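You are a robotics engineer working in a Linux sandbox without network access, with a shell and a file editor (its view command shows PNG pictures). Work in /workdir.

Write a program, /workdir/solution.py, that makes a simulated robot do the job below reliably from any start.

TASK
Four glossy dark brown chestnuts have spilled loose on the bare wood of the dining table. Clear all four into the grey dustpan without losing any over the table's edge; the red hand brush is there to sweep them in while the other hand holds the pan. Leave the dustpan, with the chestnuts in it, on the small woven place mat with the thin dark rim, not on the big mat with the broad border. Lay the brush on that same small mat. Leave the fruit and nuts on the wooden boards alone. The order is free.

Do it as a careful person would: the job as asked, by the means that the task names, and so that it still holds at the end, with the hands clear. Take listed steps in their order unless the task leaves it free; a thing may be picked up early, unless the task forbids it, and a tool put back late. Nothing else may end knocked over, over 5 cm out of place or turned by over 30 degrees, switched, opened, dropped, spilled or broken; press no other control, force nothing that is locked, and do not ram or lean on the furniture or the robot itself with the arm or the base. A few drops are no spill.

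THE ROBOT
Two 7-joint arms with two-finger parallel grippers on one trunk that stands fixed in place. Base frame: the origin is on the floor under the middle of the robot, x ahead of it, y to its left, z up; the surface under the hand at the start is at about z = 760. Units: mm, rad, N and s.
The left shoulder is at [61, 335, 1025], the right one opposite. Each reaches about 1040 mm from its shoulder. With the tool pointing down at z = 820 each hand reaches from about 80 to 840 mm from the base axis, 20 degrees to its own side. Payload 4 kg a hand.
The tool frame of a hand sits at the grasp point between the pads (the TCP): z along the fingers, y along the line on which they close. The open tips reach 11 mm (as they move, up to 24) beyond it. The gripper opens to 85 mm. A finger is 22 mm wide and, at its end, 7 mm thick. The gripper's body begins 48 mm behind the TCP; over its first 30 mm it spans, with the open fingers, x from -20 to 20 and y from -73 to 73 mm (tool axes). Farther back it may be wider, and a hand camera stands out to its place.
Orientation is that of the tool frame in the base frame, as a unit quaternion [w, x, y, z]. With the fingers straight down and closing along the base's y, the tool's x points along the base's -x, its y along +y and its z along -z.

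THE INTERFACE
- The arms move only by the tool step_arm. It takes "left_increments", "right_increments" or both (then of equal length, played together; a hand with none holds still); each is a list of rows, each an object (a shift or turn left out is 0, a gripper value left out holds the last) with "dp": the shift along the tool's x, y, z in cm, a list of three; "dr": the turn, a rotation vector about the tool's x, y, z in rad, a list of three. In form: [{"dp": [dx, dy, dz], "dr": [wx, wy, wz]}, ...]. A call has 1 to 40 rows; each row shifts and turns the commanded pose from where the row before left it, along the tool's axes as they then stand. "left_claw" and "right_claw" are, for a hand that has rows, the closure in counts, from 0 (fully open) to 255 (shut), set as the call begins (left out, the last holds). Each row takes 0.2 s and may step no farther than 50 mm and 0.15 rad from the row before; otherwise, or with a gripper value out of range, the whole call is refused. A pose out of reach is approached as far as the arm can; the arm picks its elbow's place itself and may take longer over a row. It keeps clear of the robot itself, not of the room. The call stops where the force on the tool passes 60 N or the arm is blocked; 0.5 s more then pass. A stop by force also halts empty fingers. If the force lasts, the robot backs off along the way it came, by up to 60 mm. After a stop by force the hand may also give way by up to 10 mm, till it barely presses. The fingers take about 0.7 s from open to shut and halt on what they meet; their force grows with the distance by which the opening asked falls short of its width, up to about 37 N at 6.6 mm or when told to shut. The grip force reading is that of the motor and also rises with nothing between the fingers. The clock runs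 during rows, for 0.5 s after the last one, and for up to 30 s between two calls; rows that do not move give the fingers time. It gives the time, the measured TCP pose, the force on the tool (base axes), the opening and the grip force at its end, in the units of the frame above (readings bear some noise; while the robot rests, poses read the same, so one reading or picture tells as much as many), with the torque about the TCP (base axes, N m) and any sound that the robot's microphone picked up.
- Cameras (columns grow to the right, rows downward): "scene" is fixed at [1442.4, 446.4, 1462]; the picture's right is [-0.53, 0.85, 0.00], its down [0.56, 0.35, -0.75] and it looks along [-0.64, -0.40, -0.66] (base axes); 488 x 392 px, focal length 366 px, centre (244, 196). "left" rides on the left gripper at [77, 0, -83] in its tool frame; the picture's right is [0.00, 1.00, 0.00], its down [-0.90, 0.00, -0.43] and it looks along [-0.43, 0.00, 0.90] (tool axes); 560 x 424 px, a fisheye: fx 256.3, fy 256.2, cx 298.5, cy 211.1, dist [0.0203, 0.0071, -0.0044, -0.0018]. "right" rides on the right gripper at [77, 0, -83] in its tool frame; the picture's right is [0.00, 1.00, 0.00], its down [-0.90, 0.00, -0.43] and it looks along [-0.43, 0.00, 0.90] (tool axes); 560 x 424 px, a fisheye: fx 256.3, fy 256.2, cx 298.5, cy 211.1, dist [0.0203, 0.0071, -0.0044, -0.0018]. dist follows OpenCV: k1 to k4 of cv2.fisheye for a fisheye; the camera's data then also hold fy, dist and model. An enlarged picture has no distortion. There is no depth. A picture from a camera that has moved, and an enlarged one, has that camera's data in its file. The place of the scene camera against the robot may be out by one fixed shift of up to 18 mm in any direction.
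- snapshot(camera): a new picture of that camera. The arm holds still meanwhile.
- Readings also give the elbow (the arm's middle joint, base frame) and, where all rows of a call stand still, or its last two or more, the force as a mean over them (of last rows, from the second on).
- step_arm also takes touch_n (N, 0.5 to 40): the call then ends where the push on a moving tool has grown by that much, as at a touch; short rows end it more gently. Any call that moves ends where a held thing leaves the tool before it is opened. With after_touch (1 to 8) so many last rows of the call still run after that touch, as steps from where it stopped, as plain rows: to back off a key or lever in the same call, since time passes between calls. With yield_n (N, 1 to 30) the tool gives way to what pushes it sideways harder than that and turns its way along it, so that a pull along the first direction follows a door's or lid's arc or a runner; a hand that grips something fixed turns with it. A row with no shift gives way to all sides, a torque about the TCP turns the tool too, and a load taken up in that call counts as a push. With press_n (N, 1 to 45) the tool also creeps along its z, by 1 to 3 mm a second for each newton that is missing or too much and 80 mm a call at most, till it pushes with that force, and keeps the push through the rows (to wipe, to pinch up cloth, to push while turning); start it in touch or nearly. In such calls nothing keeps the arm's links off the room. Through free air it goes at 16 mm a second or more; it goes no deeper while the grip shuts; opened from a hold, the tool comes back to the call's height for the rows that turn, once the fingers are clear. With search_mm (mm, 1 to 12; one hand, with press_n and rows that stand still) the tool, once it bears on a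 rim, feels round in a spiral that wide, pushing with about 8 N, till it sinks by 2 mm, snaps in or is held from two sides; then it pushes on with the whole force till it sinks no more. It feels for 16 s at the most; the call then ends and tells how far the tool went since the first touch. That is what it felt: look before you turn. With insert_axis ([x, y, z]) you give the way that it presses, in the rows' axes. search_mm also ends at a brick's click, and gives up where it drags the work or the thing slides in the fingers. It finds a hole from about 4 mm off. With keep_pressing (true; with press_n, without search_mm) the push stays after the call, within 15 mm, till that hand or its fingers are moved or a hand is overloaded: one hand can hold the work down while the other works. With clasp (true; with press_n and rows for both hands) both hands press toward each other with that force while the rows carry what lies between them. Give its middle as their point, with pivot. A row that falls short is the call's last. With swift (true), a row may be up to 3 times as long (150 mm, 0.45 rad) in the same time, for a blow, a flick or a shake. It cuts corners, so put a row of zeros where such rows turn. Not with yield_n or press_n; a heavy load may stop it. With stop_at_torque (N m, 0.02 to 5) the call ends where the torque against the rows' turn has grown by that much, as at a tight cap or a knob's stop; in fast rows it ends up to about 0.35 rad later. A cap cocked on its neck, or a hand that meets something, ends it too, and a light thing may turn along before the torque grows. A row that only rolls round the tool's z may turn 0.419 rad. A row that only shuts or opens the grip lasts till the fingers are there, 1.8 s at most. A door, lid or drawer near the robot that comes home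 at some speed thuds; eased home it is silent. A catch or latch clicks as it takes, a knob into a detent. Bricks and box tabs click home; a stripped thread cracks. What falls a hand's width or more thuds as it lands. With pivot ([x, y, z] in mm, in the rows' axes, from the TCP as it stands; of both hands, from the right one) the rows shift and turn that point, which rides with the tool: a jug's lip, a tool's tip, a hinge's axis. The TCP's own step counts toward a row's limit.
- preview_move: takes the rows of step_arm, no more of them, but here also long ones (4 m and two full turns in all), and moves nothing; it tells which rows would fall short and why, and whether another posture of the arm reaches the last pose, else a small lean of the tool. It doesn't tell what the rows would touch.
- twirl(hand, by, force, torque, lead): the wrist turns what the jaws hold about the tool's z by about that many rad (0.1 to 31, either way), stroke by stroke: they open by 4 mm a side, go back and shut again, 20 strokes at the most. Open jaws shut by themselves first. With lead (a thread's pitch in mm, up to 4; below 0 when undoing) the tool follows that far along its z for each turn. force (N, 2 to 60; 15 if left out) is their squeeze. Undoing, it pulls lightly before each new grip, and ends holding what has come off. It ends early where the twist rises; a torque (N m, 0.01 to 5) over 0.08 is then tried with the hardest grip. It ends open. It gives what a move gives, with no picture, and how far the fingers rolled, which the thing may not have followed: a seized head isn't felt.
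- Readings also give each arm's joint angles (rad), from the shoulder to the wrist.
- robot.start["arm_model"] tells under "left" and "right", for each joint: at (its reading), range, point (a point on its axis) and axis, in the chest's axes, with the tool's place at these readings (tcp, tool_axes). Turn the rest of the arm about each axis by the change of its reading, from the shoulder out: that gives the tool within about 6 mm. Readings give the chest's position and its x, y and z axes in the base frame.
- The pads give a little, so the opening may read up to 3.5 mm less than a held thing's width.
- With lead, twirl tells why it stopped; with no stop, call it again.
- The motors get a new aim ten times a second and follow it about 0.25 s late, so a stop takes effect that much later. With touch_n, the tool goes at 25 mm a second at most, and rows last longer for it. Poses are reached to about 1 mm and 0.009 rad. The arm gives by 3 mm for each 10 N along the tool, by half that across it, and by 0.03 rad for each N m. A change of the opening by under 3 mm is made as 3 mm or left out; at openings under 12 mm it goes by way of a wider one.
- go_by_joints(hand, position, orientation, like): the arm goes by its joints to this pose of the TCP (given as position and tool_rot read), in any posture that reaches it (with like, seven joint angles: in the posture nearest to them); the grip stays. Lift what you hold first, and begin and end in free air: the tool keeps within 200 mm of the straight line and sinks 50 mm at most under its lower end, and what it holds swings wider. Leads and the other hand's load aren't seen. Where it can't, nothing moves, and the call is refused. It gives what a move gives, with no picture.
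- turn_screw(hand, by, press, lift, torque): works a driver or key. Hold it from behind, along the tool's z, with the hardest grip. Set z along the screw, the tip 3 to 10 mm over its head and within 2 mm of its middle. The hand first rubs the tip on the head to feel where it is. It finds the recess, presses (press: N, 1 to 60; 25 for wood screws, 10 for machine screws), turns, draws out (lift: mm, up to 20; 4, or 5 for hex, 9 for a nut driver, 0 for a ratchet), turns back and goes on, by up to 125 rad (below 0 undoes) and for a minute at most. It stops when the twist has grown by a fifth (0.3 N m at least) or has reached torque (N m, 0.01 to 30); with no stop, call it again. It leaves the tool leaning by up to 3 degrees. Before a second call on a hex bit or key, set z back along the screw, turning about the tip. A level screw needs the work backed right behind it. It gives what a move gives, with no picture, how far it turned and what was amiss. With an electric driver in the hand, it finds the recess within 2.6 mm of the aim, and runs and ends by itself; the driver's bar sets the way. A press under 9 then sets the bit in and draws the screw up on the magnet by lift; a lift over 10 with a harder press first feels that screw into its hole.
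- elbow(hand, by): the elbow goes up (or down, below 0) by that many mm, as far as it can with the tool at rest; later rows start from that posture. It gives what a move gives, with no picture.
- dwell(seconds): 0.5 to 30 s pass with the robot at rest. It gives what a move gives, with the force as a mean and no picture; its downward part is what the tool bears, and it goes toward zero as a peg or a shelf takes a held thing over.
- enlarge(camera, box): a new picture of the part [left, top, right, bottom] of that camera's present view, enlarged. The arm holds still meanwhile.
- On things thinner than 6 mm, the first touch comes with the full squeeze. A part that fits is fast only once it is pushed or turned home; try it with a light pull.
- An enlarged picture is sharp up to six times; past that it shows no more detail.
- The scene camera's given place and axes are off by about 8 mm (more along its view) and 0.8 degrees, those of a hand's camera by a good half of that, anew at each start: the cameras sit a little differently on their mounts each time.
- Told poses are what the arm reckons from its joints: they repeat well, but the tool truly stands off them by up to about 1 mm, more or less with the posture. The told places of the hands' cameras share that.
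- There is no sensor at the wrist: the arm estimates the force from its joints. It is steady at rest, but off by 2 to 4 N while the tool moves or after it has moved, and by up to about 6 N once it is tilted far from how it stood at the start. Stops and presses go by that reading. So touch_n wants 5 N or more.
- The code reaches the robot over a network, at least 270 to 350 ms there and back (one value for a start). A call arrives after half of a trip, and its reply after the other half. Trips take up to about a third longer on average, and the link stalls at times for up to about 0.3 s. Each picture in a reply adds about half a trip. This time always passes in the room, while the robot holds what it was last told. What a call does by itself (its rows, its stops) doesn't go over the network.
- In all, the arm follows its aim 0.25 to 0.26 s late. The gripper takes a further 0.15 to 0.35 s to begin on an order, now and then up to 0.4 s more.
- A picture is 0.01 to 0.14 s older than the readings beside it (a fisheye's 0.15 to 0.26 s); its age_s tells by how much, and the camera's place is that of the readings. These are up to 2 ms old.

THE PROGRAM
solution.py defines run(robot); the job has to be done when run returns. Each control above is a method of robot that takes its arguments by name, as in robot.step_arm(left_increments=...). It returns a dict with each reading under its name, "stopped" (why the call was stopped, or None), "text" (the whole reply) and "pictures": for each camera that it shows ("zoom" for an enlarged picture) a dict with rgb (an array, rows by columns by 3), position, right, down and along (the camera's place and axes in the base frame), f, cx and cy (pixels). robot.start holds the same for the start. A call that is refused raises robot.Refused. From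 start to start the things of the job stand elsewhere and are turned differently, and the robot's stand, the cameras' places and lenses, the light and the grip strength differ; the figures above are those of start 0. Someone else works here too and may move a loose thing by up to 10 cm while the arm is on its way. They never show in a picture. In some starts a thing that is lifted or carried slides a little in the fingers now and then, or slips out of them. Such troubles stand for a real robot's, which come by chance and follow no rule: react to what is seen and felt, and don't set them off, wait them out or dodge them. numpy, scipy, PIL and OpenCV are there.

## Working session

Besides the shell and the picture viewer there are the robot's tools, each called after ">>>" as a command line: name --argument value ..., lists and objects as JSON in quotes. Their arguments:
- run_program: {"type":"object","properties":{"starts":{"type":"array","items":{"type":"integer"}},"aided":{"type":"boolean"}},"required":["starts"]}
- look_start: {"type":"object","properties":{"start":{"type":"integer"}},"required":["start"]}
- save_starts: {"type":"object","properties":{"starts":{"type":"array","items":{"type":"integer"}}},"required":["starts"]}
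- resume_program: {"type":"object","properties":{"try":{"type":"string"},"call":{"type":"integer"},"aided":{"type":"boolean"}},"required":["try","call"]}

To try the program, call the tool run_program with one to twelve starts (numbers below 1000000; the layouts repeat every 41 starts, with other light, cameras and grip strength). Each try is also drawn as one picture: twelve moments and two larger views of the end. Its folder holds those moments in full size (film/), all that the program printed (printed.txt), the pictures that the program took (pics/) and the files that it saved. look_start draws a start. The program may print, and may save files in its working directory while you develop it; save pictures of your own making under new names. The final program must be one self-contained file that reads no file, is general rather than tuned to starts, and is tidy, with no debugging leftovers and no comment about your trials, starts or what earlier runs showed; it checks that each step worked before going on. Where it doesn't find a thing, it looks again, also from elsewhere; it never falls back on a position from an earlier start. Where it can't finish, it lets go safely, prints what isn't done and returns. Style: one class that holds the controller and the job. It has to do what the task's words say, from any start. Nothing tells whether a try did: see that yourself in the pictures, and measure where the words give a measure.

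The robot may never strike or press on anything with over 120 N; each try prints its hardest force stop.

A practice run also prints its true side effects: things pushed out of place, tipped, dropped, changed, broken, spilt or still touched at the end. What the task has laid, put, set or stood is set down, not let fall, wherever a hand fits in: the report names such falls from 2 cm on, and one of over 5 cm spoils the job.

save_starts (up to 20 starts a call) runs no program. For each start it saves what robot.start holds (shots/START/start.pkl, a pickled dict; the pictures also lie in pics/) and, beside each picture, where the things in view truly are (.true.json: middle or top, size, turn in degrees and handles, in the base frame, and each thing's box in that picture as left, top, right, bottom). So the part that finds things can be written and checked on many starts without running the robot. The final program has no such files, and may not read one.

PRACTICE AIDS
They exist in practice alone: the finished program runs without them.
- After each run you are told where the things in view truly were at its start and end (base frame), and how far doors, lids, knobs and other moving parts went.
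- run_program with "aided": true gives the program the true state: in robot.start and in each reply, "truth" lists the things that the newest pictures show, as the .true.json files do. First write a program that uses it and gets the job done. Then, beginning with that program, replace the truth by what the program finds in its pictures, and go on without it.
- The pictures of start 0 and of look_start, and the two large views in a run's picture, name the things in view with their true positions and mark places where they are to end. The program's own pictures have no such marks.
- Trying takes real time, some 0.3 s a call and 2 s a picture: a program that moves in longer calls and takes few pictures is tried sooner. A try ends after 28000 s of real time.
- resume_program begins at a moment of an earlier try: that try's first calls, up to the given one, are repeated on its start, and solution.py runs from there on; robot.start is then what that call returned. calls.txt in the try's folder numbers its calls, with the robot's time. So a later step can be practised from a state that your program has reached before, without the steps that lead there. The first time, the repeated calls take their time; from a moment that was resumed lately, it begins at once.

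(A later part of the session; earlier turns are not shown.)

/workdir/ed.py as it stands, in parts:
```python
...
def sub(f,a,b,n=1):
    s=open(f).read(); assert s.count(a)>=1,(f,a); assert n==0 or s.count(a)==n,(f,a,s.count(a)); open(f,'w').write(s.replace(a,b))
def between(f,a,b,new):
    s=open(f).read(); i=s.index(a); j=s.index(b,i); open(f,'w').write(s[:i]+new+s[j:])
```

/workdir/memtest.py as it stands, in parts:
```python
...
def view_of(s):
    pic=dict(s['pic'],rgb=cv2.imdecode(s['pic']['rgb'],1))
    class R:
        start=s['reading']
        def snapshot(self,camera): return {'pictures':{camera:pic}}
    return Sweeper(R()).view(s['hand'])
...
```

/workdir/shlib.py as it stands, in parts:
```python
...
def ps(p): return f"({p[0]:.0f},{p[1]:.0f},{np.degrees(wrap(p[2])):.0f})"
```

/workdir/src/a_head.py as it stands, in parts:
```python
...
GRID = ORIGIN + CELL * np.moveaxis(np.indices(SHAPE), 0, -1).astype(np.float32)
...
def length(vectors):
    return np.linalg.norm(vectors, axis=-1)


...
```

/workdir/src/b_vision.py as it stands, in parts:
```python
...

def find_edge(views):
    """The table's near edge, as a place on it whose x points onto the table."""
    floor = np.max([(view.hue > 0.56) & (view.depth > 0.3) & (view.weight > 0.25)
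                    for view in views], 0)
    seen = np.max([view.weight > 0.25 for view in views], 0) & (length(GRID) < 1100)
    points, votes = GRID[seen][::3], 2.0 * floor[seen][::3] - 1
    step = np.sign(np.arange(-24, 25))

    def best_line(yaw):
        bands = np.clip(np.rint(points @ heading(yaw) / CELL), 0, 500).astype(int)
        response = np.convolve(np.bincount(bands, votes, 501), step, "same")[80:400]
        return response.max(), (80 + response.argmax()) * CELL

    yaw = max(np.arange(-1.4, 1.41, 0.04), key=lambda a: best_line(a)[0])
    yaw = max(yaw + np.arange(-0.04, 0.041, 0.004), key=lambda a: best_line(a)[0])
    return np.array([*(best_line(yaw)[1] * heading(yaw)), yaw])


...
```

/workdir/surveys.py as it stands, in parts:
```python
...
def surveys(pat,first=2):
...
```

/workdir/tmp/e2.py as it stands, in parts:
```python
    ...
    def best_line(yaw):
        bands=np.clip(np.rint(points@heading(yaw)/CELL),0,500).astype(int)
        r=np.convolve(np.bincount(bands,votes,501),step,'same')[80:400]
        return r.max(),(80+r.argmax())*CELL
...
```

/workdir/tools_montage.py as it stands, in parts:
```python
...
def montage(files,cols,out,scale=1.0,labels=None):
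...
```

```bash
cd /workdir; sed -n 341,660p src/c_plan.py
```

```text
        legs.insert(0, SimpleNamespace(grip=grips[number], leave=stage < last, path=straighten(
            space, thing, grips[number], nodes[path[::-1]])))
    return legs


def changed(thing, **values):
    return SimpleNamespace(**{**vars(thing), **values})


def after(things, legs):
    """The things as they will be after these legs."""
    things = dict(things)
    for leg in legs:
        things[leg.grip.name] = changed(things[leg.grip.name], place=leg.path[-1],
                                        grip=None if leg.leave else changed(leg.grip))
    return things


def free_grips(thing, other):
    """Grips by a hand that doesn't hold the other thing, and that spare the thing's load."""
    return [grip for grip in BODIES[thing.look].grips
            if not (other and other.grip and other.grip.hand == grip.hand)
            and (length(thing.load - grip.point[:2]) > 50 * (grip.width < 10)).all()]


def plan_bring(scene, things, name, goals):
    """Legs that bring a thing to its goal, the other one making way or freeing its hand."""
    thing, other, goal = things[name], things[OTHER[name]], goals[name]

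    def arrived(grip, _, is_end):
        fits = goal.grip is None or same_grip(grip, goal.grip)
        return np.where(is_end & fits, 0, np.inf)

    def plan(beside, hands_beside):
        space = make_space(scene, balls_of(beside) if beside else ())
        return plan_legs(space, thing, free_grips(thing, hands_beside), goal.place, arrived)

    legs = plan(other, other)
    if legs and len(legs) <= 3:
        return legs
    wished = plan(None, other) or (other.grip and plan(None, None))
    if not wished or (legs and len(legs) <= len(wished) + 1):
        return legs
    swept = make_space(scene, np.concatenate([
        balls_of(changed(thing, place=place, grip=leg.grip))
        for leg in wished for place in trace(leg.path, 60.0)]))
    needed = {leg.grip.hand for leg in wished}
    later = make_space(scene, balls_of(changed(thing, place=goal.place, grip=goal.grip)))
    next_grips = [grip for grip in free_grips(other, goal) if grip.work]

    def aside(grip, places, is_end):
        stays = rest_room(swept, other.look, places)
        if grip.hand not in needed:
            stays = np.minimum(stays, arm_room(swept, grip, places))
        handy = np.max([arm_room(later, own, places) for own in next_grips], 0) > 10
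        return (60 * (toll(thing_room(swept, other.look, places)[0] - 15, 30) + toll(stays, 20))
                + np.where(is_end, 0, 300) + REGRIP * (not grip.work and grip.hand not in needed)
                + 3 * REGRIP * ~handy)

    first = plan_legs(make_space(scene, balls_of(thing)), other, free_grips(other, thing),
                      goals[OTHER[name]].place, aside)
    if not first:
        return legs
    first[-1].leave = first[-1].grip.hand in needed
    other = after(things, first)[OTHER[name]]
    second = plan(other, other)
    return first + second if second else legs


def plan_rest(scene, things, name):
    """The leg that takes a held thing to where it can be left; none if it can be left as it is."""
    thing = things[name]
    space = make_space(scene, balls_of(things[OTHER[name]]))

    def room(places):
        return np.minimum(rest_room(space, thing.look, places), thing_room(space, thing.look, places)[0])

    if room(thing.place) > 0:
        return []
    return plan_legs(space, thing, [], thing.place, lambda _, places, __: 60 * toll(room(places), 20))


def plan_draw_out(scene, things):
    """The leg that takes the brush out of the pan by its mouth; none if it isn't in there."""
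    pan, brush = things["pan"], things["brush"]
    x, y = to_local(pan.place, to_base(brush.place, BODIES[brush.look].balls[:, :2])).T
    inside = (x > PAN_BACK) & (x < PAN_LIP + 15) & (np.abs(y) < PAN_SIDE)
    head = BODIES[brush.look].balls[:, 0] >= 0
    if not (inside & head).any():
        return []
    out = (PAN_LIP + 55 - x[head].min()) * np.append(heading(pan.place[2]), 0)
    path, space = np.array([brush.place, brush.place + out]), make_space(scene, balls_of(pan))
    grip = brush.grip or max(free_grips(brush, pan), key=lambda grip: min(
        arm_room(space, grip, line(*path)).min(), 20) - 0.02 * grip.cost)
    return [SimpleNamespace(grip=grip, path=path, leave=False)]


def same_grip(a, b):
    return all(np.array_equal(value, vars(b)[key]) for key, value in vars(a).items())


def plan_in_turn(scene, things, goals, first):
    """Legs that bring one thing to its goal, then the other, and so on till both are there."""
    def there(thing, goal):
        return way_between(thing.place, goal.place) < 1 and (
            same_grip(thing.grip, goal.grip) if thing.grip and goal.grip else thing.grip is goal.grip)

    legs = []
    for name in (first, OTHER[first]) * 2:
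        if not there(after(things, legs)[name], goals[name]):
            more = plan_bring(scene, after(things, legs), name, goals)
            if not more:
                return None
            more[-1].leave = goals[name].grip is None
            legs += more
    return legs if all(there(t, goals[name]) for name, t in after(things, legs).items()) else None


def effort(legs):
    return sum(150 + REGRIP * leg.leave + way_between(leg.path[1:], leg.path[:-1]).sum() for leg in legs)


def plan_goals(scene, things, goals):
    """Legs that bring pan and brush to their goals; a goal without a grip is to be left there."""
    plans = [plan_in_turn(scene, things, goals, "pan")]
    if plans[0] is None or len(plans[0]) > 2:
        plans.append(plan_in_turn(scene, things, goals, "brush"))
    return min((legs for legs in plans if legs is not None), key=effort, default=None)


def in_frame(frames, x, y, yaw):
    """Places given in the frames of other places; all broadcast."""
    frames = np.asarray(frames, float)
    c, s = np.cos(frames[..., 2]), np.sin(frames[..., 2])
    return np.stack(np.broadcast_arrays(frames[..., 0] + c * x - s * y,
                                        frames[..., 1] + s * x + c * y, frames[..., 2] + yaw), -1)


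def work_grips(space, thing, places):
    """For each row of places, the cheapest working grip that holds the thing at all of them."""
    grips = [grip for grip in BODIES[thing.look].grips
             if grip.work and (grip.hand == space.brush_hand) == (grip.name == "brush")]
    costs = np.array([
        60 * toll(arm_room(space, grip, places).min(-1), 25)
        + (grip.cost if not thing.grip else 0 if same_grip(grip, thing.grip) else grip.cost + REGRIP)
        for grip in grips])
    return costs.min(0), np.array(grips, object)[costs.argmin(0)]


def rate_strokes(space, brush, frames, first, last, across, side):
    """Strokes along the -x of frames: the brush's face from first to last, its middle at across.

    Gives each one's places, cost and grip, and which chestnuts it takes along.
    """
    along = first[:, None] + (last - first)[:, None] * np.linspace(0, 1, 7)
    places = in_frame(frames[:, None], along + BODIES[brush.look].face,
                      (across - side * HEAD)[:, None], side[:, None] * np.pi / 2)
    room, nut_room, inland = thing_room(space, brush.look, places)
    cost, grips = work_grips(space, brush, places)
    cost += 60 * (toll(room.min(1), 30) + toll(nut_room[:, 0] - 7, 8)) + 0.5 * (first - last)
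    cost += 200 * ramp(inland, 40, -20).mean(1)

    x, y = np.moveaxis(to_local(frames[:, None], space.nuts), -1, 0)
    off = np.abs(y - across[:, None])
    met = (x < first[:, None] + 15) & (x > last[:, None] - 25) & (off < 100)
    taken = met & (off < 57)
    start = on_table(space, space.nuts)
    ends = in_frame(frames[:, None], last[:, None] - NUT_RADIUS, y, 0)
    inward = -np.cos(frames[:, 2:] - space.edge[2])
    danger = (80 * toll(on_table(space, ends) - np.minimum(start, 70), 40)
              + 60 * toll(sample(space.flats[0], ends, COARSE) - 10, 70)
              + 900 * ramp(start, 70, 30) * ramp(inward, 0.5, 0) + 200 * ramp(off, 35, 57))
    cost += np.where(met, danger + ~taken * (300 + 900 * ramp(start, 90, 40)), 0).sum(1)
    return places, cost, grips, taken


def rate_pans(space, pan, places):
    """The cost and the grip of holding the pan at places, ready for chestnuts."""
    room, nut_room, _ = thing_room(space, "pan", places)
    cost, grips = work_grips(space, pan, places[:, None])
    way = way_between(places, pan.place)
    cost += np.where(way < 1, 0, 300 + 0.5 * way + 60 * (toll(room, 30) + toll(nut_room - 8, 15)))
    lip = to_base(places, [(PAN_LIP, -70), (PAN_LIP, 70)])
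    front = to_base(places, [(x, y) for x in (PAN_LIP, 120, 70) for y in (-PAN_SIDE, 0, PAN_SIDE)])
    cost += 60 * toll(on_table(space, lip).min(-1), 40)
    cost += 250 * ((on_mat(space, front).max(-1) > -5) & (on_mat(space, lip).min(-1) < 5))
    return cost, grips


def rate_sweeps(space, things, pans, x, y):
    """Sweeps into the pan at these places, of a chestnut at x and y in its frame."""
    cost, pan_grips = rate_pans(space, things["pan"], pans)
    sides = BODIES[things["brush"].look].sides
    fit = np.repeat(np.flatnonzero(np.isfinite(cost) & (np.abs(y) < 56) & (x > DEEP)), len(sides))
    pans, cost, pan_grips, x, y = (value[fit] for value in (pans, cost, pan_grips, x, y))
    strokes, extra, grips, taken = rate_strokes(
        space, things["brush"], pans, np.maximum(x + BEHIND, PAN_LIP + 35), np.full(len(x), DEEP),
        np.clip(y - np.clip(y, -30, 30), -14, 14), np.resize(sides, len(x)))
    cost += extra + 2 * np.abs(y)
    return [SimpleNamespace(cost=cost[k] - 300 * max(taken[k].sum() - 1, 0), pan=pans[k], inside=True,
                            pan_grip=pan_grips[k], stroke=strokes[k], grip=grips[k], taken=taken[k],
                            direction=-heading(pans[k, 2]))
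            for k in np.flatnonzero(np.isfinite(cost))]


def direct_sweeps(space, things):
    nuts = space.nuts
    index, yaw, gap, offset = (axis.ravel() for axis in np.meshgrid(
        np.arange(len(nuts)), np.arange(24) * np.pi / 12, [55, 100, 160, 240], [-30, 0, 30]))
    pans = in_frame(np.column_stack([nuts[index], yaw]), -PAN_LIP - gap, offset, 0)
    pans = np.concatenate([[things["pan"].place] * len(nuts), pans])
    return rate_sweeps(space, things, pans,
                       *to_local(pans, nuts[np.append(np.arange(len(nuts)), index)]).T)


def gathering_sweeps(space, things):
    """Strokes that only bring a chestnut in front of the pan, or nearer to there."""
    pans = np.concatenate([[things["pan"].place], lattice(space, 50.0)])
    mouth = PAN_LIP + 110
    ready = rate_sweeps(space, things, pans, np.full(len(pans), mouth), np.zeros(len(pans)))
    if not ready:
        return []
    mouths = to_base([way.pan for way in ready], [(mouth, 0)])[:, 0]
    index, yaw, far, across, side = (axis.ravel() for axis in np.meshgrid(
        np.arange(len(space.nuts)), np.arange(24) * np.pi / 12, [60.0, 110, 170, 240, 320],
        [-55.0, -30, 0, 30, 55], BODIES[things["brush"].look].sides))
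    frames = np.column_stack([space.nuts[index], yaw])
    strokes, cost, grips, taken = rate_strokes(
        space, things["brush"], frames, np.full(len(far), BEHIND), NUT_RADIUS - far, across, side)
    ways = []
    for k in np.flatnonzero(np.isfinite(cost)):
        left = length(mouths - in_frame(frames[k], -far[k], 0, 0)[:2])
        rest = np.array([way.cost for way in ready]) + 5 * np.maximum(left - 25, 0)
        rest[left > length(mouths - frames[k, :2]) - 40] = np.inf
        for best in np.argsort(rest)[:2]:
            ways.append(changed(ready[best], cost=250 + cost[k] + rest[best], stroke=strokes[k],
                                grip=grips[k], taken=taken[k], inside=False,
                                direction=-heading(yaw[k])))
    return [way for way in ways if np.isfinite(way.cost)]


def keeps_apart(things, way):
    """Whether the brush and its arm stay clear of the pan and its arm all through a stroke."""
    still = balls_of(changed(things["pan"], place=way.pan, grip=way.pan_grip))
    moving = balls_of(changed(things["brush"], place=way.stroke, grip=way.grip))
    apart = (length(moving[..., None, :3] - still[:, :3]) - moving[..., None, 3] - still[:, 3]).min(0)
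    brush, pan = (len(BODIES[things[name].look].balls) for name in ("brush", "pan"))
    ahead = way.stroke[-1] + 40 * np.append(way.direction, 0)
    pushed = nearest(still[:pan], to_base(ahead, [(x, 0) for x in (10, HEAD, 110)])) - still[:pan, 3]
    return apart[brush:, pan:].min() > 30 and (way.inside or min(apart.min(), pushed.min() - 15) > 15)


def plan_sweep(scene, things):
    """The next stroke, and the legs that make pan and brush ready for it; None if there is none."""
    spaces = [changed(make_space(scene), brush_hand=hand) for hand in HANDS]
    ways = []
    for sweeps in (direct_sweeps, gathering_sweeps):
        if all(way.cost > 600 or not keeps_apart(things, way) for way in ways):
            ways += [way for space in spaces for way in sweeps(space, things)]
    tried = []
    for way in sorted(ways, key=lambda way: way.cost):
        if any(way_between(way.pan, old.pan) + way_between(way.stroke[0], old.stroke[0]) < 120
               for old in tried) or not keeps_apart(things, way):
            continue
        legs = plan_goals(scene, things, {
            "pan": SimpleNamespace(place=way.pan, grip=way.pan_grip),
            "brush": SimpleNamespace(place=way.stroke[0], grip=way.grip)})
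        if legs is not None:
            return way, legs
        tried.append(way)
        if len(tried) == 8:
            break
    return None


def mat_places(space, thing):
    """Places for a thing that lie wholly on the mat, the cheapest first, and their costs."""
    local = all_places(np.arange(-260, 261, 10.0), np.arange(-170, 171, 10.0))
    places = np.concatenate([[thing.place], in_frame(space.mat, *local.T)])
    margin = mat_margin(space, thing.look, places)
    places, margin = places[margin > 8], margin[margin > 8]
    way = way_between(places, thing.place)
    holds = [60 * toll(arm_room(space, grip, places), 25) + grip.cost * (grip is not thing.grip)
             + (0 if grip is thing.grip else 2 * REGRIP if thing.grip else 0)
             for grip in free_grips(thing, None) + ([thing.grip] if thing.grip else [])]
    cost = np.where((way < 1) & (thing.grip is None), -2000,
                    np.min(holds, 0) + 0.5 * way + 150 * toll(margin - 8, 30))
    order = np.argsort(cost)[:np.isfinite(cost).sum()]
    return places[order], cost[order]


def mat_margin(space, look, places):
    return on_mat(space, to_base(places, np.concatenate([p for _, p in LOOKS[look]]))).min(-1)


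def plan_tidy(scene, things):
    """Legs that leave pan and brush on the mat, side by side; None if there are none."""
    space = make_space(scene)
    (pans, pan_cost), (brushes, brush_cost) = (mat_places(space, things[name]) for name in OTHER)
    pans, pan_cost = (value[::len(pans) // 500 + 1] for value in (pans, pan_cost))
    brushes, brush_cost = (value[:6000][::min(len(brushes), 6000) // 1500 + 1]
                           for value in (brushes, brush_cost))
    points = to_base(brushes, BODIES[things["brush"].look].balls)
    cost = np.empty((len(pans), len(brushes)))
    for row, pan in enumerate(pans):
        local = to_local(pan, points)
        apart = np.min([length(np.maximum(np.abs(local - middle) - half, 0)) for middle, half in
                        (((64, 0), (108, PAN_SIDE)), ((-107, 0), (65, 11)))], 0) - points[..., 3]
        cost[row] = pan_cost[row] + brush_cost + 100 * toll(apart.min(-1) - 20, 40)
    for _ in range(8):
        if not np.isfinite(cost).any():
            break
        row, column = np.unravel_index(cost.argmin(), cost.shape)
        legs = plan_goals(scene, things, {
            "pan": SimpleNamespace(place=pans[row], grip=None),
            "brush": SimpleNamespace(place=brushes[column], grip=None)})
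        if legs is not None:
            return legs
        cost[way_between(pans, pans[row])[:, None] + way_between(brushes, brushes[column]) < 120] = np.inf
    return None
```

```bash
cd /workdir; cat src/d_job.py
```

```text
# ---------------------------------------------------------------- the job

TRAVEL = 1020.0        # height at which an empty hand goes from place to place
LOW = 11.0             # how far a carried thing is lifted
HIGH = 32.0            # and how far over chestnuts and edges, enough for one that droops
OPENING = 40.0         # how much wider than a grip the fingers open
PARKED = {"left": (1.1, 520), "right": (-1.1, 520)}
LOOKOUTS = [(0, 500), (-0.7, 520), (-0.85, 720), (-0.25, 720), (0.4, 720), (0.75, 520)]


def lookout(hand, azimuth, radius):
    """A pose from which the hand's camera looks straight down."""
    return np.array([*(SHOULDER[hand][:2] + radius * heading(azimuth)), 1120]), upright(azimuth, 0.4)


def within_reach(hand, position, rotation):
    """The pose, shifted toward the shoulder or away from it as far as the arm needs."""
    outward = (position - WRIST * rotation[:, 2] - SHOULDER[hand]) * [1, 1, 0]
    shifts = np.arange(-200, 201, 5.0)
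    spots = position + shifts[:, None] * outward / length(outward)
    slack = posture(hand, spots, rotation)[3]
    return spots[np.argmax(np.minimum(slack, 12) - 0.01 * np.abs(shifts))], rotation


def joints_near(hand, position, rotation):
    """Rough joint angles of the posture with the elbow up."""
    wrist, elbow, roll, _ = posture(hand, position, rotation)
    upper, fore = (elbow - SHOULDER[hand]) / UPPER_ARM, (wrist - elbow) / length(wrist - elbow)
    azimuth = np.arctan2(*(wrist - SHOULDER[hand])[1::-1])
    radial = np.append(heading(azimuth), 0)
    lean = [np.arctan2(link @ radial, link[2]) % (2 * np.pi) for link in (fore, rotation[:, 2])]
    lift = np.arctan2(upper @ radial, upper[2])
    sign = 1 if hand == "right" else -1
    return [sign * azimuth, lift, 0, lean[0] - lift, 0, lean[1] - lean[0], sign * roll]


class Sweeper:
    """Moves the arms, keeps track of what lies on the table, and does the job."""

    def __init__(self, robot):
        self.robot = robot
        self.reading = robot.start
        self.scene = None
        self.things = {}
        self.snags, self.refused = [], []
        self.misses = np.zeros((0, 2))
        self.carries = 0

    # ------------------------------------------------------------ arms

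    def pose(self, hand):
        w, x, y, z = self.reading[hand + "_tool_rot"]
        return (np.array(self.reading[hand + "_position"], float),
                Rotation.from_quat([x, y, z, w]).as_matrix())

    def held_by(self, hand):
        return next((t for t in self.things.values() if t.grip and t.grip.hand == hand), None)

    def rows(self, hand, poses, step=45.0, swing=0.14):
        position, rotation = self.pose(hand)
        rows = []
        for spot, axes in poses:
            spin = Rotation.from_matrix(rotation.T @ axes).as_rotvec()
            count = int(max(length(spot - position) / step, length(spin) / swing)) + 1
            for _ in range(count):
                rows.append({"dp": ((spot - position) @ rotation / count / 10).tolist(),
                             "dr": (spin / count).tolist()})
                rotation = rotation @ turn(spin / count)
            position = spot
        return rows

    def play(self, rows, **options):
        """Play rows for one hand or both; tells whether they were stopped."""
        count = max(map(len, rows.values())) + 1
        for first in range(0, count, 40):
            self.reading = self.robot.step_arm(**options, **{
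                hand + "_increments": (own + [{}] * count)[first:min(first + 40, count)]
                for hand, own in rows.items()})
            self.follow_grips()
            if self.reading["stopped"]:
                return True
        return False

    def follow_grips(self):
        """Held things go with the hands, unless they have slipped out."""
        for name, thing in self.things.items():
            if thing.grip:
                position, rotation = self.pose(thing.grip.hand)
                yaw = np.arctan2(rotation[0, 1], -rotation[1, 1]) - thing.grip.yaw
                thing.place = in_frame([*position[:2], yaw], *-thing.grip.point[:2], 0)
                if self.reading[thing.grip.hand + "_finger_gap"] < 0.35 * thing.grip.width:
                    thing.grip = None
                    raise RuntimeError(f"the {name} slipped out of the fingers")

    def move(self, hand, poses, step=45.0, swing=0.14, **options):
        stopped = self.play({hand: self.rows(hand, poses, step, swing)}, **options)
        position, rotation = self.pose(hand)
        if stopped or length(position - poses[-1][0]) > 12 or np.trace(
                rotation.T @ poses[-1][1]) < 2.99:
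            self.note_snag(hand, position, rotation)
            raise RuntimeError(f"the {hand} hand didn't get there: {self.reading['stopped']}")

    def note_snag(self, hand, position, rotation):
        """A pose at which a hand fails for the second time is kept out of later plans."""
        if any(other == hand and length(spot - position) < 40 for other, spot in self.snags):
            self.refused.append((hand, position, rotation))
        self.snags.append((hand, position))

    def check_reach(self, thing, poses):
        """Make sure that the arm can take a held thing through poses."""
        hand, poses = thing.grip.hand, poses[::-1][::len(poses) // 30 + 1][::-1]
        text = self.robot.preview_move(**{hand + "_increments": self.rows(hand, poses, 1e4, 9)})["text"]
        miss = re.search(r"fall short\D*(\d+)", text)
        if miss:
            self.note_snag(hand, *poses[min(int(miss.group(1)), len(poses)) - 1])
            raise RuntimeError(f"the {hand} arm can't take the {thing.grip.name} that way")

    def set_fingers(self, hand, gap):
        self.play({hand: [{}] * 4}, **{hand + "_claw": int(np.clip(3 * (85 - gap), 0, 255))})

    def rise(self, hand):
        position, rotation = self.pose(hand)
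        if position[2] < TRAVEL - 20:
            self.play({hand: self.rows(hand, [
                within_reach(hand, position + [0, 0, 60], rotation),
                within_reach(hand, np.append(position[:2], TRAVEL), rotation)])})

    def travel(self, hand, position, rotation):
        """Take an empty hand to a pose through the free air above all things."""
        self.rise(hand)
        above = within_reach(hand, np.append(position[:2], max(position[2], TRAVEL)), rotation)[0]
        x, y, z, w = Rotation.from_matrix(rotation).as_quat().tolist()
        self.reading = self.robot.go_by_joints(
            hand=hand, position=above.tolist(), orientation=[w, x, y, z],
            like=[float(angle) for angle in joints_near(hand, above, rotation)])
        if length(self.pose(hand)[0] - position) > 12:
            self.move(hand, [within_reach(hand, position, rotation)])

    def make_room(self, hand):
        """Park the other hand at its side, unless it holds something."""
        other = HANDS[hand == "left"]
        parked = lookout(other, *PARKED[other])
        if not self.held_by(other) and length(self.pose(other)[0] - parked[0]) > 30:
            self.travel(other, *parked)

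    # ------------------------------------------------------------ looking

    def view(self, hand):
        other = HANDS[hand == "left"]
        arm = arm_balls(other, *self.pose(other), self.reading[other + "_finger_gap"],
                        np.array(self.reading[other + "_elbow"], float))
        picture = self.robot.snapshot(camera=hand)["pictures"][hand]
        return make_view(picture, arm * [1, 1, 1, 1.35] + [0, 0, TABLE, 0],
                         (*self.pose(hand), self.reading[hand + "_finger_gap"]))

    def look_around(self, lookouts):
        for hand in HANDS:
            self.rise(hand)
        for hand in HANDS[::-1] if self.pose("right")[0][1] > -150 else HANDS:
            self.travel(hand, *lookout(hand, *lookouts[0]))
        views = [self.view(hand) for hand in HANDS]
        for spot in lookouts[1:]:
            self.play({hand: self.rows(hand, [lookout(hand, *spot)]) for hand in HANDS})
            views += [self.view(hand) for hand in HANDS]
        return views

    def look_at(self, point):
        hand = min(HANDS, key=lambda hand: length(point - SHOULDER[hand][:2]))
        offset = point - SHOULDER[hand][:2]
        self.make_room(hand)
        self.travel(hand, *lookout(hand, np.arctan2(offset[1], offset[0]),
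                                   np.clip(length(offset) - 20, 290, 740)))
        return self.view(hand)

    def survey(self):
        """With empty hands, find the table's edge, the things and all that is in the way."""
        views = self.look_around(LOOKOUTS)
        edge = find_edge(views)
        wanted = ((to_local(edge, COARSE_GRID)[..., 0] > -180) & (length(COARSE_GRID) < 1050)
                  & (COARSE_GRID[..., 0] > np.where(np.abs(COARSE_GRID[..., 1]) < 450, 220, 120)))
        for _ in range(4):
            thin = wanted & (sum(view.weight[::4, ::4] for view in views) < 0.6)
            if thin.sum() < 100:
                break
            point = COARSE_GRID.reshape(-1, 2)[cv2.blur(np.float32(thin), (35, 35)).argmax()]
            views.append(self.look_at(point))
            wanted &= length(COARSE_GRID - point) > 200
        for again in (True, False):
            mat, fits = find_mat(views), {name: find_thing(views, name) for name in OTHER}
            missing = [name for name, found in {"mat": mat, **fits}.items() if found is None]
            if not missing:
                self.things = {name: SimpleNamespace(look=fit.look, place=fit.place, grip=None,
                                                     load=np.zeros((0, 2)))
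                               for name, fit in fits.items()}
                self.scene = SimpleNamespace(edge=find_edge(views), mat=mat, refused=self.refused,
                                             nuts=np.zeros((0, 2)))
                if self.count_chestnuts(views) or not again:
                    break
            if not again:
                raise RuntimeError("can't find the " + " or the ".join(missing))
            views += self.look_around([(0.2, 420), (-0.45, 400), (-0.55, 740), (0.1, 740), (0.8, 720)])
        self.scene.field = obstacle_field(find_heights(
            views, self.scene.edge,
            [(thing.look, thing.place) for thing in self.things.values()] + [("mat", mat)]
            + [("chestnut", (*nut, 0)) for nut in self.scene.nuts]))

    def count_chestnuts(self, views):
        """Bring the chestnuts up to date; tells whether all are accounted for."""
        scene, pan, brush = self.scene, self.things["pan"], self.things["brush"]
        score, support, load = find_chestnuts(views, pan.place, brush)
        pan.load = pan.load if load is None else load
        score[(to_local(scene.edge, GRID)[..., 0] < 5) | (length(GRID) > 1150)] = 0
        found = peaks(score, 0.4, 10)
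        found = found[(length(found[:, None, :2] - self.misses) < 15).sum(1) < 2]
        found[:, 2] += 0.15 * (nearest(found[:, :2], scene.nuts) < 30)
        found = found[np.argsort(-found[:, 2])]
        for nut in scene.nuts[sample(support, scene.nuts) < 0.45]:
            found[length(found[:, :2] - nut) < 28, :2] = nut
        hidden = scene.nuts[(sample(support, scene.nuts) < 0.2) & (nearest(scene.nuts, found) > 30)]
        count = max(CHESTNUTS - len(pan.load) - len(hidden), (found[:, 2] > 0.7).sum())
        scene.nuts = np.concatenate([found[found[:, 2] > 0.48][:count, :2], hidden])
        return len(scene.nuts) + len(pan.load) >= CHESTNUTS

    def glance(self, **names):
        """Look at things, each by the hand that is over it; tells whether all is where it was."""
        views, same = [self.view(hand) for hand in names.values()], True
        for name, view in zip(names, views):
            thing = self.things[name]
            fit = refine([view], thing.look, thing.place)
            if thing.grip:
                if fit.quality < 0.6 or (name == "pan" and way_between(fit.place, thing.place) > 25):
                    raise RuntimeError(f"the {name} has shifted in the fingers")
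                continue
            if fit.quality < 0.6 or way_between(fit.place, thing.place) > 25:
                fit, same = find_thing(views, name), False
            if fit is None:
                raise RuntimeError(f"the {name} isn't where it was")
            thing.look, thing.place = fit.look, fit.place
        before = self.scene.nuts
        known = len(before) + len(self.things["pan"].load)
        if not self.count_chestnuts(views) and known >= CHESTNUTS:
            raise RuntimeError("a chestnut isn't where it was")
        return same and (nearest(self.scene.nuts, before) < 25).all()

    # ------------------------------------------------------------ handling

    def ground(self, thing, places):
        """The height of what a thing would stand on at places."""
        foot = to_base(places, PAN_FOOT if thing.look == "pan" else BODIES[thing.look].foot)
        return MAT_HEIGHT * (on_mat(self.scene, foot).max(-1) > 0)

    def held_pose(self, thing, place, lift, pitch=0.0):
        """The hand's pose for a thing lifted that far off the table, its front raised by pitch."""
        position, rotation = tool_pose(thing.grip, place, thing.sag + lift)
        return position, turn(np.append(-pitch * heading(place[2] + np.pi / 2), 0)) @ rotation

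    def take(self, grip):
        """Grip a thing; tells whether it was still where the plan had it."""
        thing, hand = self.things[grip.name], grip.hand
        position, rotation = tool_pose(grip, thing.place)
        self.travel(hand, position - 110 * rotation[:, 2] + [0, 0, 50], rotation)
        self.set_fingers(hand, grip.width + OPENING)
        if not self.glance(**{grip.name: hand}):
            return False
        position, rotation = tool_pose(grip, thing.place, self.ground(thing, thing.place))
        self.move(hand, [within_reach(hand, position + [0, 0, 55], rotation)])
        self.move(hand, [(position, rotation)], 5, touch_n=8)
        self.set_fingers(hand, 0)
        if not 0.5 * grip.width < self.reading[hand + "_finger_gap"] < grip.width + 6:
            self.set_fingers(hand, grip.width + OPENING)
            raise RuntimeError(f"the fingers missed the {grip.name}")
        thing.grip, thing.sag, thing.down = changed(grip), 0.0, True
        self.follow_grips()
        return self.glance(**{grip.name: hand})

    def carry(self, thing, path):
        """Carry a thing along a path, just off the table but well over chestnuts and edges."""
        hand, loaded = thing.grip.hand, len(thing.load) > 0
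        places = trace(np.concatenate([[thing.place], path[1:]]), 12.0 if loaded else 18.0)
        inside = on_mat(self.scene, to_base(places, BODIES[thing.look].balls))
        over = ((nut_gap(self.scene, thing.look, places) < 10)
                | (footing(self.scene, thing.look, places) < 0)
                | ((inside.max(-1) > -25) & (inside.min(-1) < 15)))
        lifts = np.where(ndimage.maximum_filter1d(over, 5), HIGH, LOW)
        pitch = 0.035 if loaded else 0.01
        poses = [self.held_pose(thing, place, lift, pitch) for place, lift in zip(places, lifts)]
        self.check_reach(thing, poses)
        thing.down = False
        self.move(hand, poses[:1], 8)
        self.move(hand, poses)
        self.carries += 1

    def lower(self, thing):
        """Lower a thing till it is borne; tells whether that was at the height expected."""
        hand, ground, expected = thing.grip.hand, self.ground(thing, thing.place), thing.sag
        pitch = -0.02 * (thing.look == "pan")
        position, rotation = self.held_pose(thing, thing.place, ground - expected, pitch)
        self.move(hand, [(np.append(position[:2], self.pose(hand)[0][2]), rotation)], 8, 0.03)
        for _ in range(3):
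            thing.down = self.play(
                {hand: self.rows(hand, [(position - [0, 0, 9], rotation)], 2)}, touch_n=6)
            thing.sag = max(self.pose(hand)[0][2] - position[2], -2)
            if thing.sag < expected + 3:
                break
        return thing.down and thing.sag < expected + 7

    def set_down(self, thing):
        """Stand a held thing on the table. Where that feels wrong, a chestnut may lie under it."""
        if nut_gap(self.scene, thing.look, thing.place) < -3:
            raise RuntimeError(f"a chestnut lies where the {thing.grip.name} was to stand")
        if not self.lower(thing):
            self.note_snag(thing.grip.hand, *self.pose(thing.grip.hand))
            suspect = to_base(thing.place, BODIES[thing.look].middle)
            self.scene.nuts = np.concatenate([self.scene.nuts, suspect])
            raise RuntimeError(f"the {thing.grip.name} has slid in the fingers or stands on something")

    def release(self, thing):
        grip, thing.grip = thing.grip, None
        self.set_fingers(grip.hand, grip.width + OPENING)
        self.rise(grip.hand)

    def follow(self, legs):
        """Go through the legs of a plan; tells whether the plan held to its end."""
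        for leg in legs:
            thing = self.things[leg.grip.name]
            self.make_room(leg.grip.hand)
            if not thing.grip and not self.take(leg.grip):
                return False
            if way_between(trace(leg.path), thing.place).max() > 5:
                self.carry(thing, leg.path)
            if not thing.down and (leg.leave or thing.look == "pan"
                                   or footing(self.scene, thing.look, thing.place) > 0):
                self.set_down(thing)
            if leg.leave:
                self.release(thing)
        return True

    # ------------------------------------------------------------ sweeping

    def stroke(self, way, taken):
        """Push the chestnuts along with the bristles just off the table, and draw the brush back."""
        brush, pan = self.things["brush"], self.things["pan"]
        hand, face = brush.grip.hand, BODIES[brush.look].face
        places = line(brush.place, way.stroke[-1], 5.0)
        inside = PAN_LIP + face - to_local(pan.place, places)[:, 0] if way.inside else -100
        lifts = 3 + np.maximum(ndimage.maximum_filter1d(self.ground(brush, places), 7),
                               ramp(inside, -25, 5) * (4 + self.ground(pan, pan.place)))
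        poses = [self.held_pose(brush, place, lift) for place, lift in zip(places, lifts)]
        self.check_reach(brush, poses)
        brush.down = False
        self.move(hand, poses[:1], 6)
        self.move(hand, poses, touch_n=15)
        nuts, self.scene.nuts = self.scene.nuts[taken], self.scene.nuts[~taken]
        nuts += way.direction * ((brush.place[:2] - nuts) @ way.direction + face + 13)[:, None]
        if way.inside:
            pan.load = np.concatenate([pan.load, to_local(pan.place, nuts)])
            self.carry(brush, plan_draw_out(self.scene, self.things)[0].path)
        else:
            self.carry(brush, places[[-1, -7]])
            self.scene.nuts = np.concatenate([self.scene.nuts, nuts])

    def sweep(self):
        """Plan and make one stroke; tells whether there was a way to do so."""
        if not self.follow(plan_draw_out(self.scene, self.things)):
            return True
        plan = (plan_sweep(self.scene, self.things)
                or plan_sweep(changed(self.scene, field=self.scene.field + 15), self.things))
        if plan is None:
            return False
        way, legs = plan
        aims = self.scene.nuts[way.taken]
        if not self.follow(legs) or not self.glance(pan=way.pan_grip.hand, brush=way.grip.hand):
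            return True
        if (nearest(aims, self.scene.nuts) > 18).any():
            return True
        self.stroke(way, nearest(self.scene.nuts, aims) <= 18)
        self.glance(pan=way.pan_grip.hand, brush=way.grip.hand)
        missed = self.scene.nuts[nearest(self.scene.nuts, aims) < 12]
        if len(missed):
            self.misses = np.concatenate([self.misses, missed])
            raise RuntimeError("the brush didn't move what looks like a chestnut")
        return True

    def let_go(self):
        """Set down whatever the hands hold, where it can stand, and lift them clear."""
        for thing in reversed(self.things.values()):
            for _ in range(4):
                with contextlib.suppress(RuntimeError, self.robot.Refused):
                    if thing.grip:
                        self.find_rest(thing)
                        self.release(thing)
            with contextlib.suppress(RuntimeError, self.robot.Refused):
                if thing.grip and footing(self.scene, thing.look, thing.place) > -20:
                    self.lower(thing)
                    self.release(thing)
        for hand in HANDS:
            if not self.held_by(hand):
                self.rise(hand)

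    def find_rest(self, thing):
        """Stand a held thing where it can be left."""
        if thing.grip.name == "brush":
            for leg in plan_draw_out(self.scene, self.things):
                self.carry(thing, leg.path)
        legs = plan_rest(self.scene, self.things, thing.grip.name)
        if legs is None:
            raise RuntimeError(f"there is no room for the {thing.grip.name}")
        for leg in legs:
            self.carry(thing, leg.path)
        if not thing.down:
            self.set_down(thing)

    def undone(self):
        """What the last survey shows is left to do."""
        if self.scene is None:
            return ["the things weren't found"]
        left = [f"the {name} isn't on the small mat" for name, thing in self.things.items()
                if mat_margin(self.scene, thing.look, thing.place) < 0]
        loose = max(CHESTNUTS - len(self.things["pan"].load), len(self.scene.nuts))
        return left + [f"{loose} of the chestnuts not in the pan"] * (loose > 0)

    def work(self):
        for _ in range(30):
            if not len(self.scene.nuts) or not self.sweep():
                break
        for _ in range(6):
            if self.follow(plan_draw_out(self.scene, self.things)):
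                legs = plan_tidy(self.scene, self.things)
                if legs is None:
                    raise RuntimeError("there is no way to the mat")
                if self.follow(legs):
                    break

    def run(self):
        idle = 0
        for _ in range(12):
            carries = self.carries
            try:
                self.survey()
                if not self.undone():
                    print("Done: the pan with the chestnuts and the brush are on the small mat.")
                    return
                self.work()
            except (RuntimeError, self.robot.Refused) as trouble:
                print(f"Looking again, as {trouble}.")
            self.let_go()
            idle = idle + 1 if self.carries == carries else 0
            if idle == 4 or any(map(self.held_by, HANDS)):
                break
        print("Not done: " + "; ".join(self.undone() or ["the end wasn't checked"]) + ".")


def run(robot):
    Sweeper(robot).run()
```

```bash
cd /workdir; cat src/z_debug.py; cat ed.py; cat tmp/e2.py; cat surveys.py; cat shlib.py; cat lg.py
```

```text
# ======== debug wrapper (development builds only)
import pickle, time, traceback
_log = open('log.txt', 'w'); _shots = []; _times = {}; _calls = open('moves.txt', 'w')
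def _ps(p): return f"({p[0]:.0f},{p[1]:.0f},{np.degrees(wrap(p[2])):.0f})"
def _gs(g): return f"{g.name}:{g.hand[0]}{tuple(int(x) for x in g.point[:2])}{'+' if abs(g.yaw)<.1 else '-' if g.yaw>3 else '>'}{g.tilt}"
def _L(s, *a): print(f"[{s.reading['time_s']:.0f} c{s.robot.n}]", *a, file=_log, flush=True)
class _Robot:
    def __init__(s, r): s.r = r; s.start = r.start; s.Refused = r.Refused; s.n = 0; s.truth = {}; s.job = None
    def __getattr__(s, k):
        def call(**a):
            t0 = time.time(); out = getattr(s.r, k)(**a); s.n += 1; _times[k] = _times.get(k, 0) + round(time.time() - t0, 1)
            if k == 'step_arm':
                h = 'left' if 'left_increments' in a else 'right'
                print(s.n, out['time_s'], f'r{time.time()-t0:.1f}', h, len(a[h+'_increments']), a.get('touch_n', ''), out[h+'_position'], 'F', out[h+'_ft_force'], out[h+'_wrist_torque'], out[h+'_finger_gap'], (out['stopped'] or '')[:50], file=_calls, flush=True)
            if out.get('stopped') and 'as much as was asked' not in out['stopped']: print(f'   c{s.n} STOP', out['stopped'], file=_log)
            if k == 'preview_move' and 'every row' not in out['text']: print('   PREVIEW', out['text'][:260], file=_log)
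            if k == 'snapshot':
                j = s.job; pic = dict(out['pictures'][a['camera']]); pic['rgb'] = cv2.imencode('.png', pic['rgb'])[1]
                s.truth = out.get('truth') or []
                _shots.append(dict(call=s.n, hand=a['camera'], pic=pic, truth=s.truth, reading={k: v for k, v in j.reading.items() if k not in ('pictures', 'truth')},
                                   things={n: changed(t) for n, t in j.things.items()}, nuts=None if j.scene is None else j.scene.nuts.copy()))
            return out
        return call
def _state(s):
    o = ' '.join(f"{t.look}{_ps(t.place)}" for t in s.things.values())
    if s.scene is not None: o += ' nuts ' + ' '.join(f'({x:.0f},{y:.0f})' for x, y in s.scene.nuts) + ' load ' + ' '.join(f'({x:.0f},{y:.0f})' for x, y in s.things['pan'].load)
    return o
def _err(s, names):
    o = ''
    for n in names:
        for t in s.robot.truth:
            if t['name'] == {'pan': 'dustpan', 'brush': 'hand brush'}[n] and 'centre' in t:
                T = np.array([*t['centre'][:2], np.radians(t['yaw'])]); e = to_local(T, s.things[n].place)
                o += f" E{n}({e[0]:.0f},{e[1]:.0f},{np.degrees(wrap(s.things[n].place[2]-T[2])):.1f} z{t['centre'][2]:.0f} t{t.get('tilt')})"
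    T = np.array([t['centre'][:2] for t in s.robot.truth if t['name'] == 'chestnut' and 'centre' in t]).reshape(-1, 2)
    if len(T): o += ' Enuts ' + ' '.join(f'{d:.0f}' for d in nearest(s.scene.nuts, T))
    return o
def _wrap(name, before=None, after=None):
    f = getattr(Sweeper, name)
    def g(s, *a, **k):
        if before and not (name == 'follow' and not a[0]): _L(s, name, before(s, *a))
        try: r = f(s, *a, **k)
        except Exception as e:
            if not getattr(e, 'seen', 0): _L(s, 'EXC in', name, repr(e)[:300], '|', _state(s)); e.seen = 1
            raise
        if after: _L(s, name, after(s, r, *a, **k))
        return r
    setattr(Sweeper, name, g)
_wrap('survey', None, lambda s, r: _state(s) + ' mat' + _ps(s.scene.mat) + ' edge' + _ps(s.scene.edge))
_wrap('glance', None, lambda s, r, **n: f"{'ok' if r else 'CHANGED'} {_state(s).split(' nuts')[1]}" + _err(s, n))
_wrap('take', lambda s, g: _gs(g) + _ps(s.things[g.name].place))
_wrap('carry', None, lambda s, r, t, p: t.look + ' ' + ''.join(_ps(x) for x in p[1:]) + f" j{np.round(s.reading[t.grip.hand+'_joint angles'],1)}")
_wrap('stroke', lambda s, w, t: f"{'IN' if w.inside else 'gather'} {w.taken.sum()} cost {w.cost:.0f} {_ps(w.stroke[0])}->{_ps(w.stroke[-1])}", lambda s, r, w, t: f"sag {s.things['brush'].sag:.1f}")
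_wrap('follow', lambda s, legs: ''.join((l.grip.name[0].upper() if l.grip.hand == 'left' else l.grip.name[0]) + '.' * l.leave for l in legs))
_wrap('look_at', lambda s, p: np.round(p))
_wrap('lower', None, lambda s, r, t: f"{'ok' if r else 'WRONG'} sag {t.sag:.1f}")
_wrap('let_go', lambda s: '')
_wrap('work')
_plans = []
def _keep(f):
    def g(scene, things, *a):
        t0 = time.time(); state = (f.__name__, changed(scene, field=np.int8(np.clip(scene.field[:34], -5, 120)), refused=list(scene.refused)), {n: changed(t) for n, t in things.items()})
        r = f(scene, things, *a); _plans.append(state)
        if r is None or time.time() - t0 > 20: print(f'   {f.__name__} #{len(_plans)-1} {"NONE" if r is None else ""} {time.time()-t0:.0f}s', file=_log, flush=True)
        return r
    return g
plan_sweep, plan_tidy = _keep(plan_sweep), _keep(plan_tidy)
def run(robot):
    r = _Robot(robot); r.job = Sweeper(r); t0 = time.time()
    try: r.job.run()
    except Exception: traceback.print_exc(file=_log); print(traceback.format_exc()[-600:])
    finally:
        pickle.dump(_shots, open('shots.pkl', 'wb'))
        import gzip; pickle.dump(_plans, gzip.open('plans.pkl.gz', 'wb'))
        _L(r.job, f'END real {time.time()-t0:.0f}s pictures {len(_shots)} mem {__import__("resource").getrusage(0).ru_maxrss//1024} ' + ' '.join(f'{k} {v:.0f}' for k, v in _times.items()))
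J='src/d_job.py'; P='src/c_plan.py'; V='src/b_vision.py'; H='src/a_head.py'; Z='src/z_debug.py'
def sub(f,a,b,n=1):
    s=open(f).read(); assert s.count(a)>=1,(f,a); assert n==0 or s.count(a)==n,(f,a,s.count(a)); open(f,'w').write(s.replace(a,b))
def between(f,a,b,new):
    s=open(f).read(); i=s.index(a); j=s.index(b,i); open(f,'w').write(s[:i]+new+s[j:])
from shlib import *
D=pickle.load(open('tmp/edges.pkl','rb'))
def fit(votes,seen,half,inner=1):
    points,votes=GRID[seen][::2],votes[seen][::2]
    k=np.arange(-half,half+1); step=np.where(k>0,1.0,np.where(k<0,-inner,0))
    def best_line(yaw):
        bands=np.clip(np.rint(points@heading(yaw)/CELL),0,500).astype(int)
        r=np.convolve(np.bincount(bands,votes,501),step,'same')[80:400]
        return r.max(),(80+r.argmax())*CELL
    yaw=max(np.arange(-1.4,1.41,0.03),key=lambda a:best_line(a)[0]); yaw=max(yaw+np.arange(-0.04,0.041,0.004),key=lambda a:best_line(a)[0])
    return np.array([*(best_line(yaw)[1]*heading(yaw)),yaw])
for tag,fn in (('old',lambda f,wd,w,s:fit(2.*(f>0)-1,s,24)),('any12x3',lambda f,wd,w,s:fit(1.*(f>0),s,12,3)),('mean8',lambda f,wd,w,s:fit(f/(f+wd+.05),s,8)),('mean24x4',lambda f,wd,w,s:fit(f/(f+wd+.05),s,24,4)),('mean12x2',lambda f,wd,w,s:fit(f/(f+wd+.05),s,12,2))):
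    R=[]
    for name,f,wd,w,E in D:
        f,wd,w=map(np.float32,(f,wd,w)); e=fn(f,wd,w,(w>0)&(length(GRID)<1100))
        mid=in_frame(E,0,to_local(E,[0,0])[1],0)
        R.append([*to_local(e,to_base(mid,[(0,-450),(0,450)]))[:,0],np.degrees(e[2]-E[2])])
    R=np.array(R); k=np.abs(R[:,:2]).max(1).argsort()[::-1][:3]; print(tag,R.mean(0),R.std(0),[(D[i][0][9:],R[i].round().tolist()) for i in k])
from shlib import *
import re
def surveys(pat,first=2):
    for d in sorted(glob.glob(f'runs/{pat}')):
        if not os.path.exists(d+'/shots.pkl') or '018' in d[:9]: continue
        S=shots(d[5:]); a=0; n=0; M=next(true(S[c],'bamboo place mat')[0] for c in sorted(S) if true(S[c],'bamboo place mat'))
        E=in_frame(M-[0,0,np.pi/2],-325,0,0)
        for l in open(d+'/log.txt'):
            m=re.match(r'\[\d+ c(\d+)\] (survey|let_go)',l)
            if m and m[2]=='let_go': a=int(m[1])
            elif m and n<first: n+=1; yield d[5:]+f'#{n}',[S[c] for c in sorted(S) if a<c<=int(m[1])],E
import sys,time,pickle,glob,os,gzip
from svlib import crop,draw,tr,montage,show,q2m
exec(''.join(open(f'src/{n}.py').read() for n in ('a_head','b_vision','c_plan','d_job')))
np.set_printoptions(precision=1,suppress=True,linewidth=200)
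def shots(run):
    S=pickle.load(open(glob.glob(f'runs/{run}*/shots.pkl')[0],'rb'))
    for s in S: s['pic']['rgb']=cv2.imdecode(s['pic']['rgb'],1)
    return {s['call']:s for s in S}
def view_of(s):
    class R:
        start=s['reading']
        def snapshot(self,camera): return {'pictures':{camera:s['pic']}}
    return Sweeper(R()).view(s['hand'])
def true(s,n): return [np.array([*t['centre'][:2],np.radians(t['yaw'])]) for t in s['truth'] if t['name']=={'pan':'dustpan','brush':'hand brush'}.get(n,n) and 'centre' in t]
def pics(S,calls,sc=0.8,cols=3):
    montage([S[c]['pic']['rgb'][...,::-1] for c in calls],cols,'tmp/m1.png',scale=sc,labels=[f"{c} {S[c]['hand']}" for c in calls])
def ps(p): return f"({p[0]:.0f},{p[1]:.0f},{np.degrees(wrap(p[2])):.0f})"
import sys,re,glob
# compact log: python3 lg.py RUNPREFIX [-g]  (-g keeps the glances)
for f in sorted(glob.glob(f'runs/{sys.argv[1]}/log.txt')):
    print('==',f)
    for l in open(f):
        l=l.rstrip()
        if ' glance ok' in l and '-g' not in sys.argv: continue
        if '-b' in sys.argv and re.search(r'\] (take|carry|lower ok|stroke sag|follow|look_at|let_go)',l): continue
        l=re.sub(r' j\[.*','',l) if '-j' not in sys.argv else l
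        print(l[:210])
```

```bash
cd /workdir; cat > tmp/x.py <<'EOF'
from ed import *
between(V,'def find_edge(views):','    def best_line(yaw):','''def find_edge(views):
    """The table's near edge, as a place on it whose x points onto the table.

    The floor shows beyond it, in places; on its other side there is none.
    """
    floor = wood = 0
    for view in views:
        weight = np.float32(view.weight) * (view.weight > 0.25) * (view.depth > 0.3)
        floor += weight * (view.hue > 0.56)
        wood += weight * (view.hue > 0.3) * (view.hue < 0.5)
    seen = (floor > 0) & (length(GRID) < 1100)
    points, votes = GRID[seen], (floor / (floor + wood + 0.05))[seen]
    step = np.repeat([-4, 0, 1], [24, 1, 24])

''')
sub(V,'np.arange(-1.4, 1.41, 0.04)','np.arange(-1.4, 1.41, 0.03)')
EOF
python3 - < tmp/x.py
cat > tmp/x.py <<'EOF'
from surveys import *
n=0
for name,S,E in surveys('019_start1044',1):
    views=[view_of(s) for s in S]
    e=find_edge(views); print(name,ps(e),ps(E),len(S))
    print([ (t['name'],t.get('centre'),t.get('size')) for s in S for t in s['truth'] if 'chair' in t['name']][:3])
    montage([s['pic']['rgb'][...,::-1] for s in S[:12]],4,'tmp/m1.png',scale=0.62,labels=[f"{s['call']} {s['hand']}" for s in S[:12]])
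EOF
python3 - < tmp/x.py; cat svlib.py | head -60
```

```text
019_start1044#1 (349,-341,-44) (647,-38,-45) 14
[]
import sys,time,pickle,glob,os
exec(open('src/a_head.py').read()+open('src/b_vision.py').read())
from tools_truth import truth
from tools_montage import montage
np.set_printoptions(precision=1,suppress=True,linewidth=200)
def q2m(q): return Rotation.from_quat([q[1],q[2],q[3],q[0]]).as_matrix()
def load(s):
    f=sorted(glob.glob(f'runs/*_start{s}/survey.pkl'))[-1]
    out=pickle.load(open(f,'rb'))
    for c,p,r,t in out: p['rgb']=cv2.imdecode(p['rgb'],1)
    return out
def ray(p,u,v):
    x,y=(u-p['cx'])/p['f'],(v-p['cy'])/p['f']; r=np.hypot(x,y); a=np.linspace(0,1.5,200); an=np.interp(r,lens_curve(p,a),a)
    return np.array(p['right'])*x/r*np.sin(an)+np.array(p['down'])*y/r*np.sin(an)+np.array(p['along'])*np.cos(an)
def tri(L):
    A=0;b=0
    for p,u,v in L:
        d=ray(p,u,v); M=np.eye(3)-np.outer(d,d); A=A+M; b=b+M@np.array(p['position'])
    x=np.linalg.solve(A,b); return x,[np.array(project(p,x)) for p,u,v in L]
def balls(r,hands=('left','right')):
    out=[]
    for h in hands:
        p=np.array(r[h+'_position']); z=q2m(r[h+'_tool_rot'])[:,2]; e=np.array(r[h+'_elbow']); w=p-309.5*z
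        sh=np.array([60,335 if h=='left' else -335,1025.])
        for a,b in ((sh,e),(e,w),(w,p-30*z)):
            for t in np.linspace(0,1,7): out.append((*(a+(b-a)*t),80))
    return out
def views(s):
    V=[]
    for c,p,r,t in load(s):
        if c=='scene': V.append(make_view(p,balls(r)))
        else: V.append(make_view(p,balls(r,[h for h in HANDS if h!=c]),(np.array(r[c+'_position']),q2m(r[c+'_tool_rot']),r[c+'_finger_gap'])))
    return V
def tr(s,n): return [np.array([*t['centre'][:2],np.radians(t['yaw'])]) for t in truth(s%41) if t['name']==n and 'centre' in t]
def show(a): return np.ascontiguousarray(a[::-1,::-1])
ALL=[0,1,2,6,7,9,11,17,22,25,27,32]
def crop(p,X,h=30,sc=4):
    u,v=project(p,np.array(X,float)); 
    return cv2.resize(cv2.getRectSubPix(p['rgb'],(2*h,2*h),(float(u),float(v)))[...,::-1],None,fx=sc,fy=sc,interpolation=cv2.INTER_CUBIC)
def draw(p,look,place,sc=3):
    im=cv2.resize(p['rgb'][...,::-1],None,fx=sc,fy=sc,interpolation=cv2.INTER_CUBIC)
    allp=[]
    for c,pts in LOOKS[look]:
        P=to_base(place,pts); hull=[]
        for a in P:
            for b in P: hull+= [a+(b-a)*t for t in (0,.25,.5)]
        u,v=project(p,np.array(hull)+[0,0,TABLE]); uv=(np.stack([u,v],-1)+.5)*sc-.5; allp.append(uv)
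        cv2.polylines(im,[cv2.convexHull(np.int32(np.rint(uv)))],True,(0,255,0),1)
    uv=np.concatenate(allp); lo=np.maximum(uv.min(0)-20,0).astype(int); hi=(uv.max(0)+20).astype(int)
    return im[lo[1]:hi[1],lo[0]:hi[0]]
def world(s):
    V=views(s)[:-1]; pan=find_thing(V,'pan'); br=find_thing(V,'brush'); m=find_mat(V); E=find_edge(V)
    N,sup=nut_maps(V,[(br.look,br.place)]); N[to_local(E,GRID)[...,0]<5]=0; P=peaks(N,0.1,4)
    H=find_heights(V,E,[('pan',pan.place),(br.look,br.place),('mat',m)]+[('chestnut',(*p[:2],0)) for p in P])
    return V,pan,br,m,E,P,H
```

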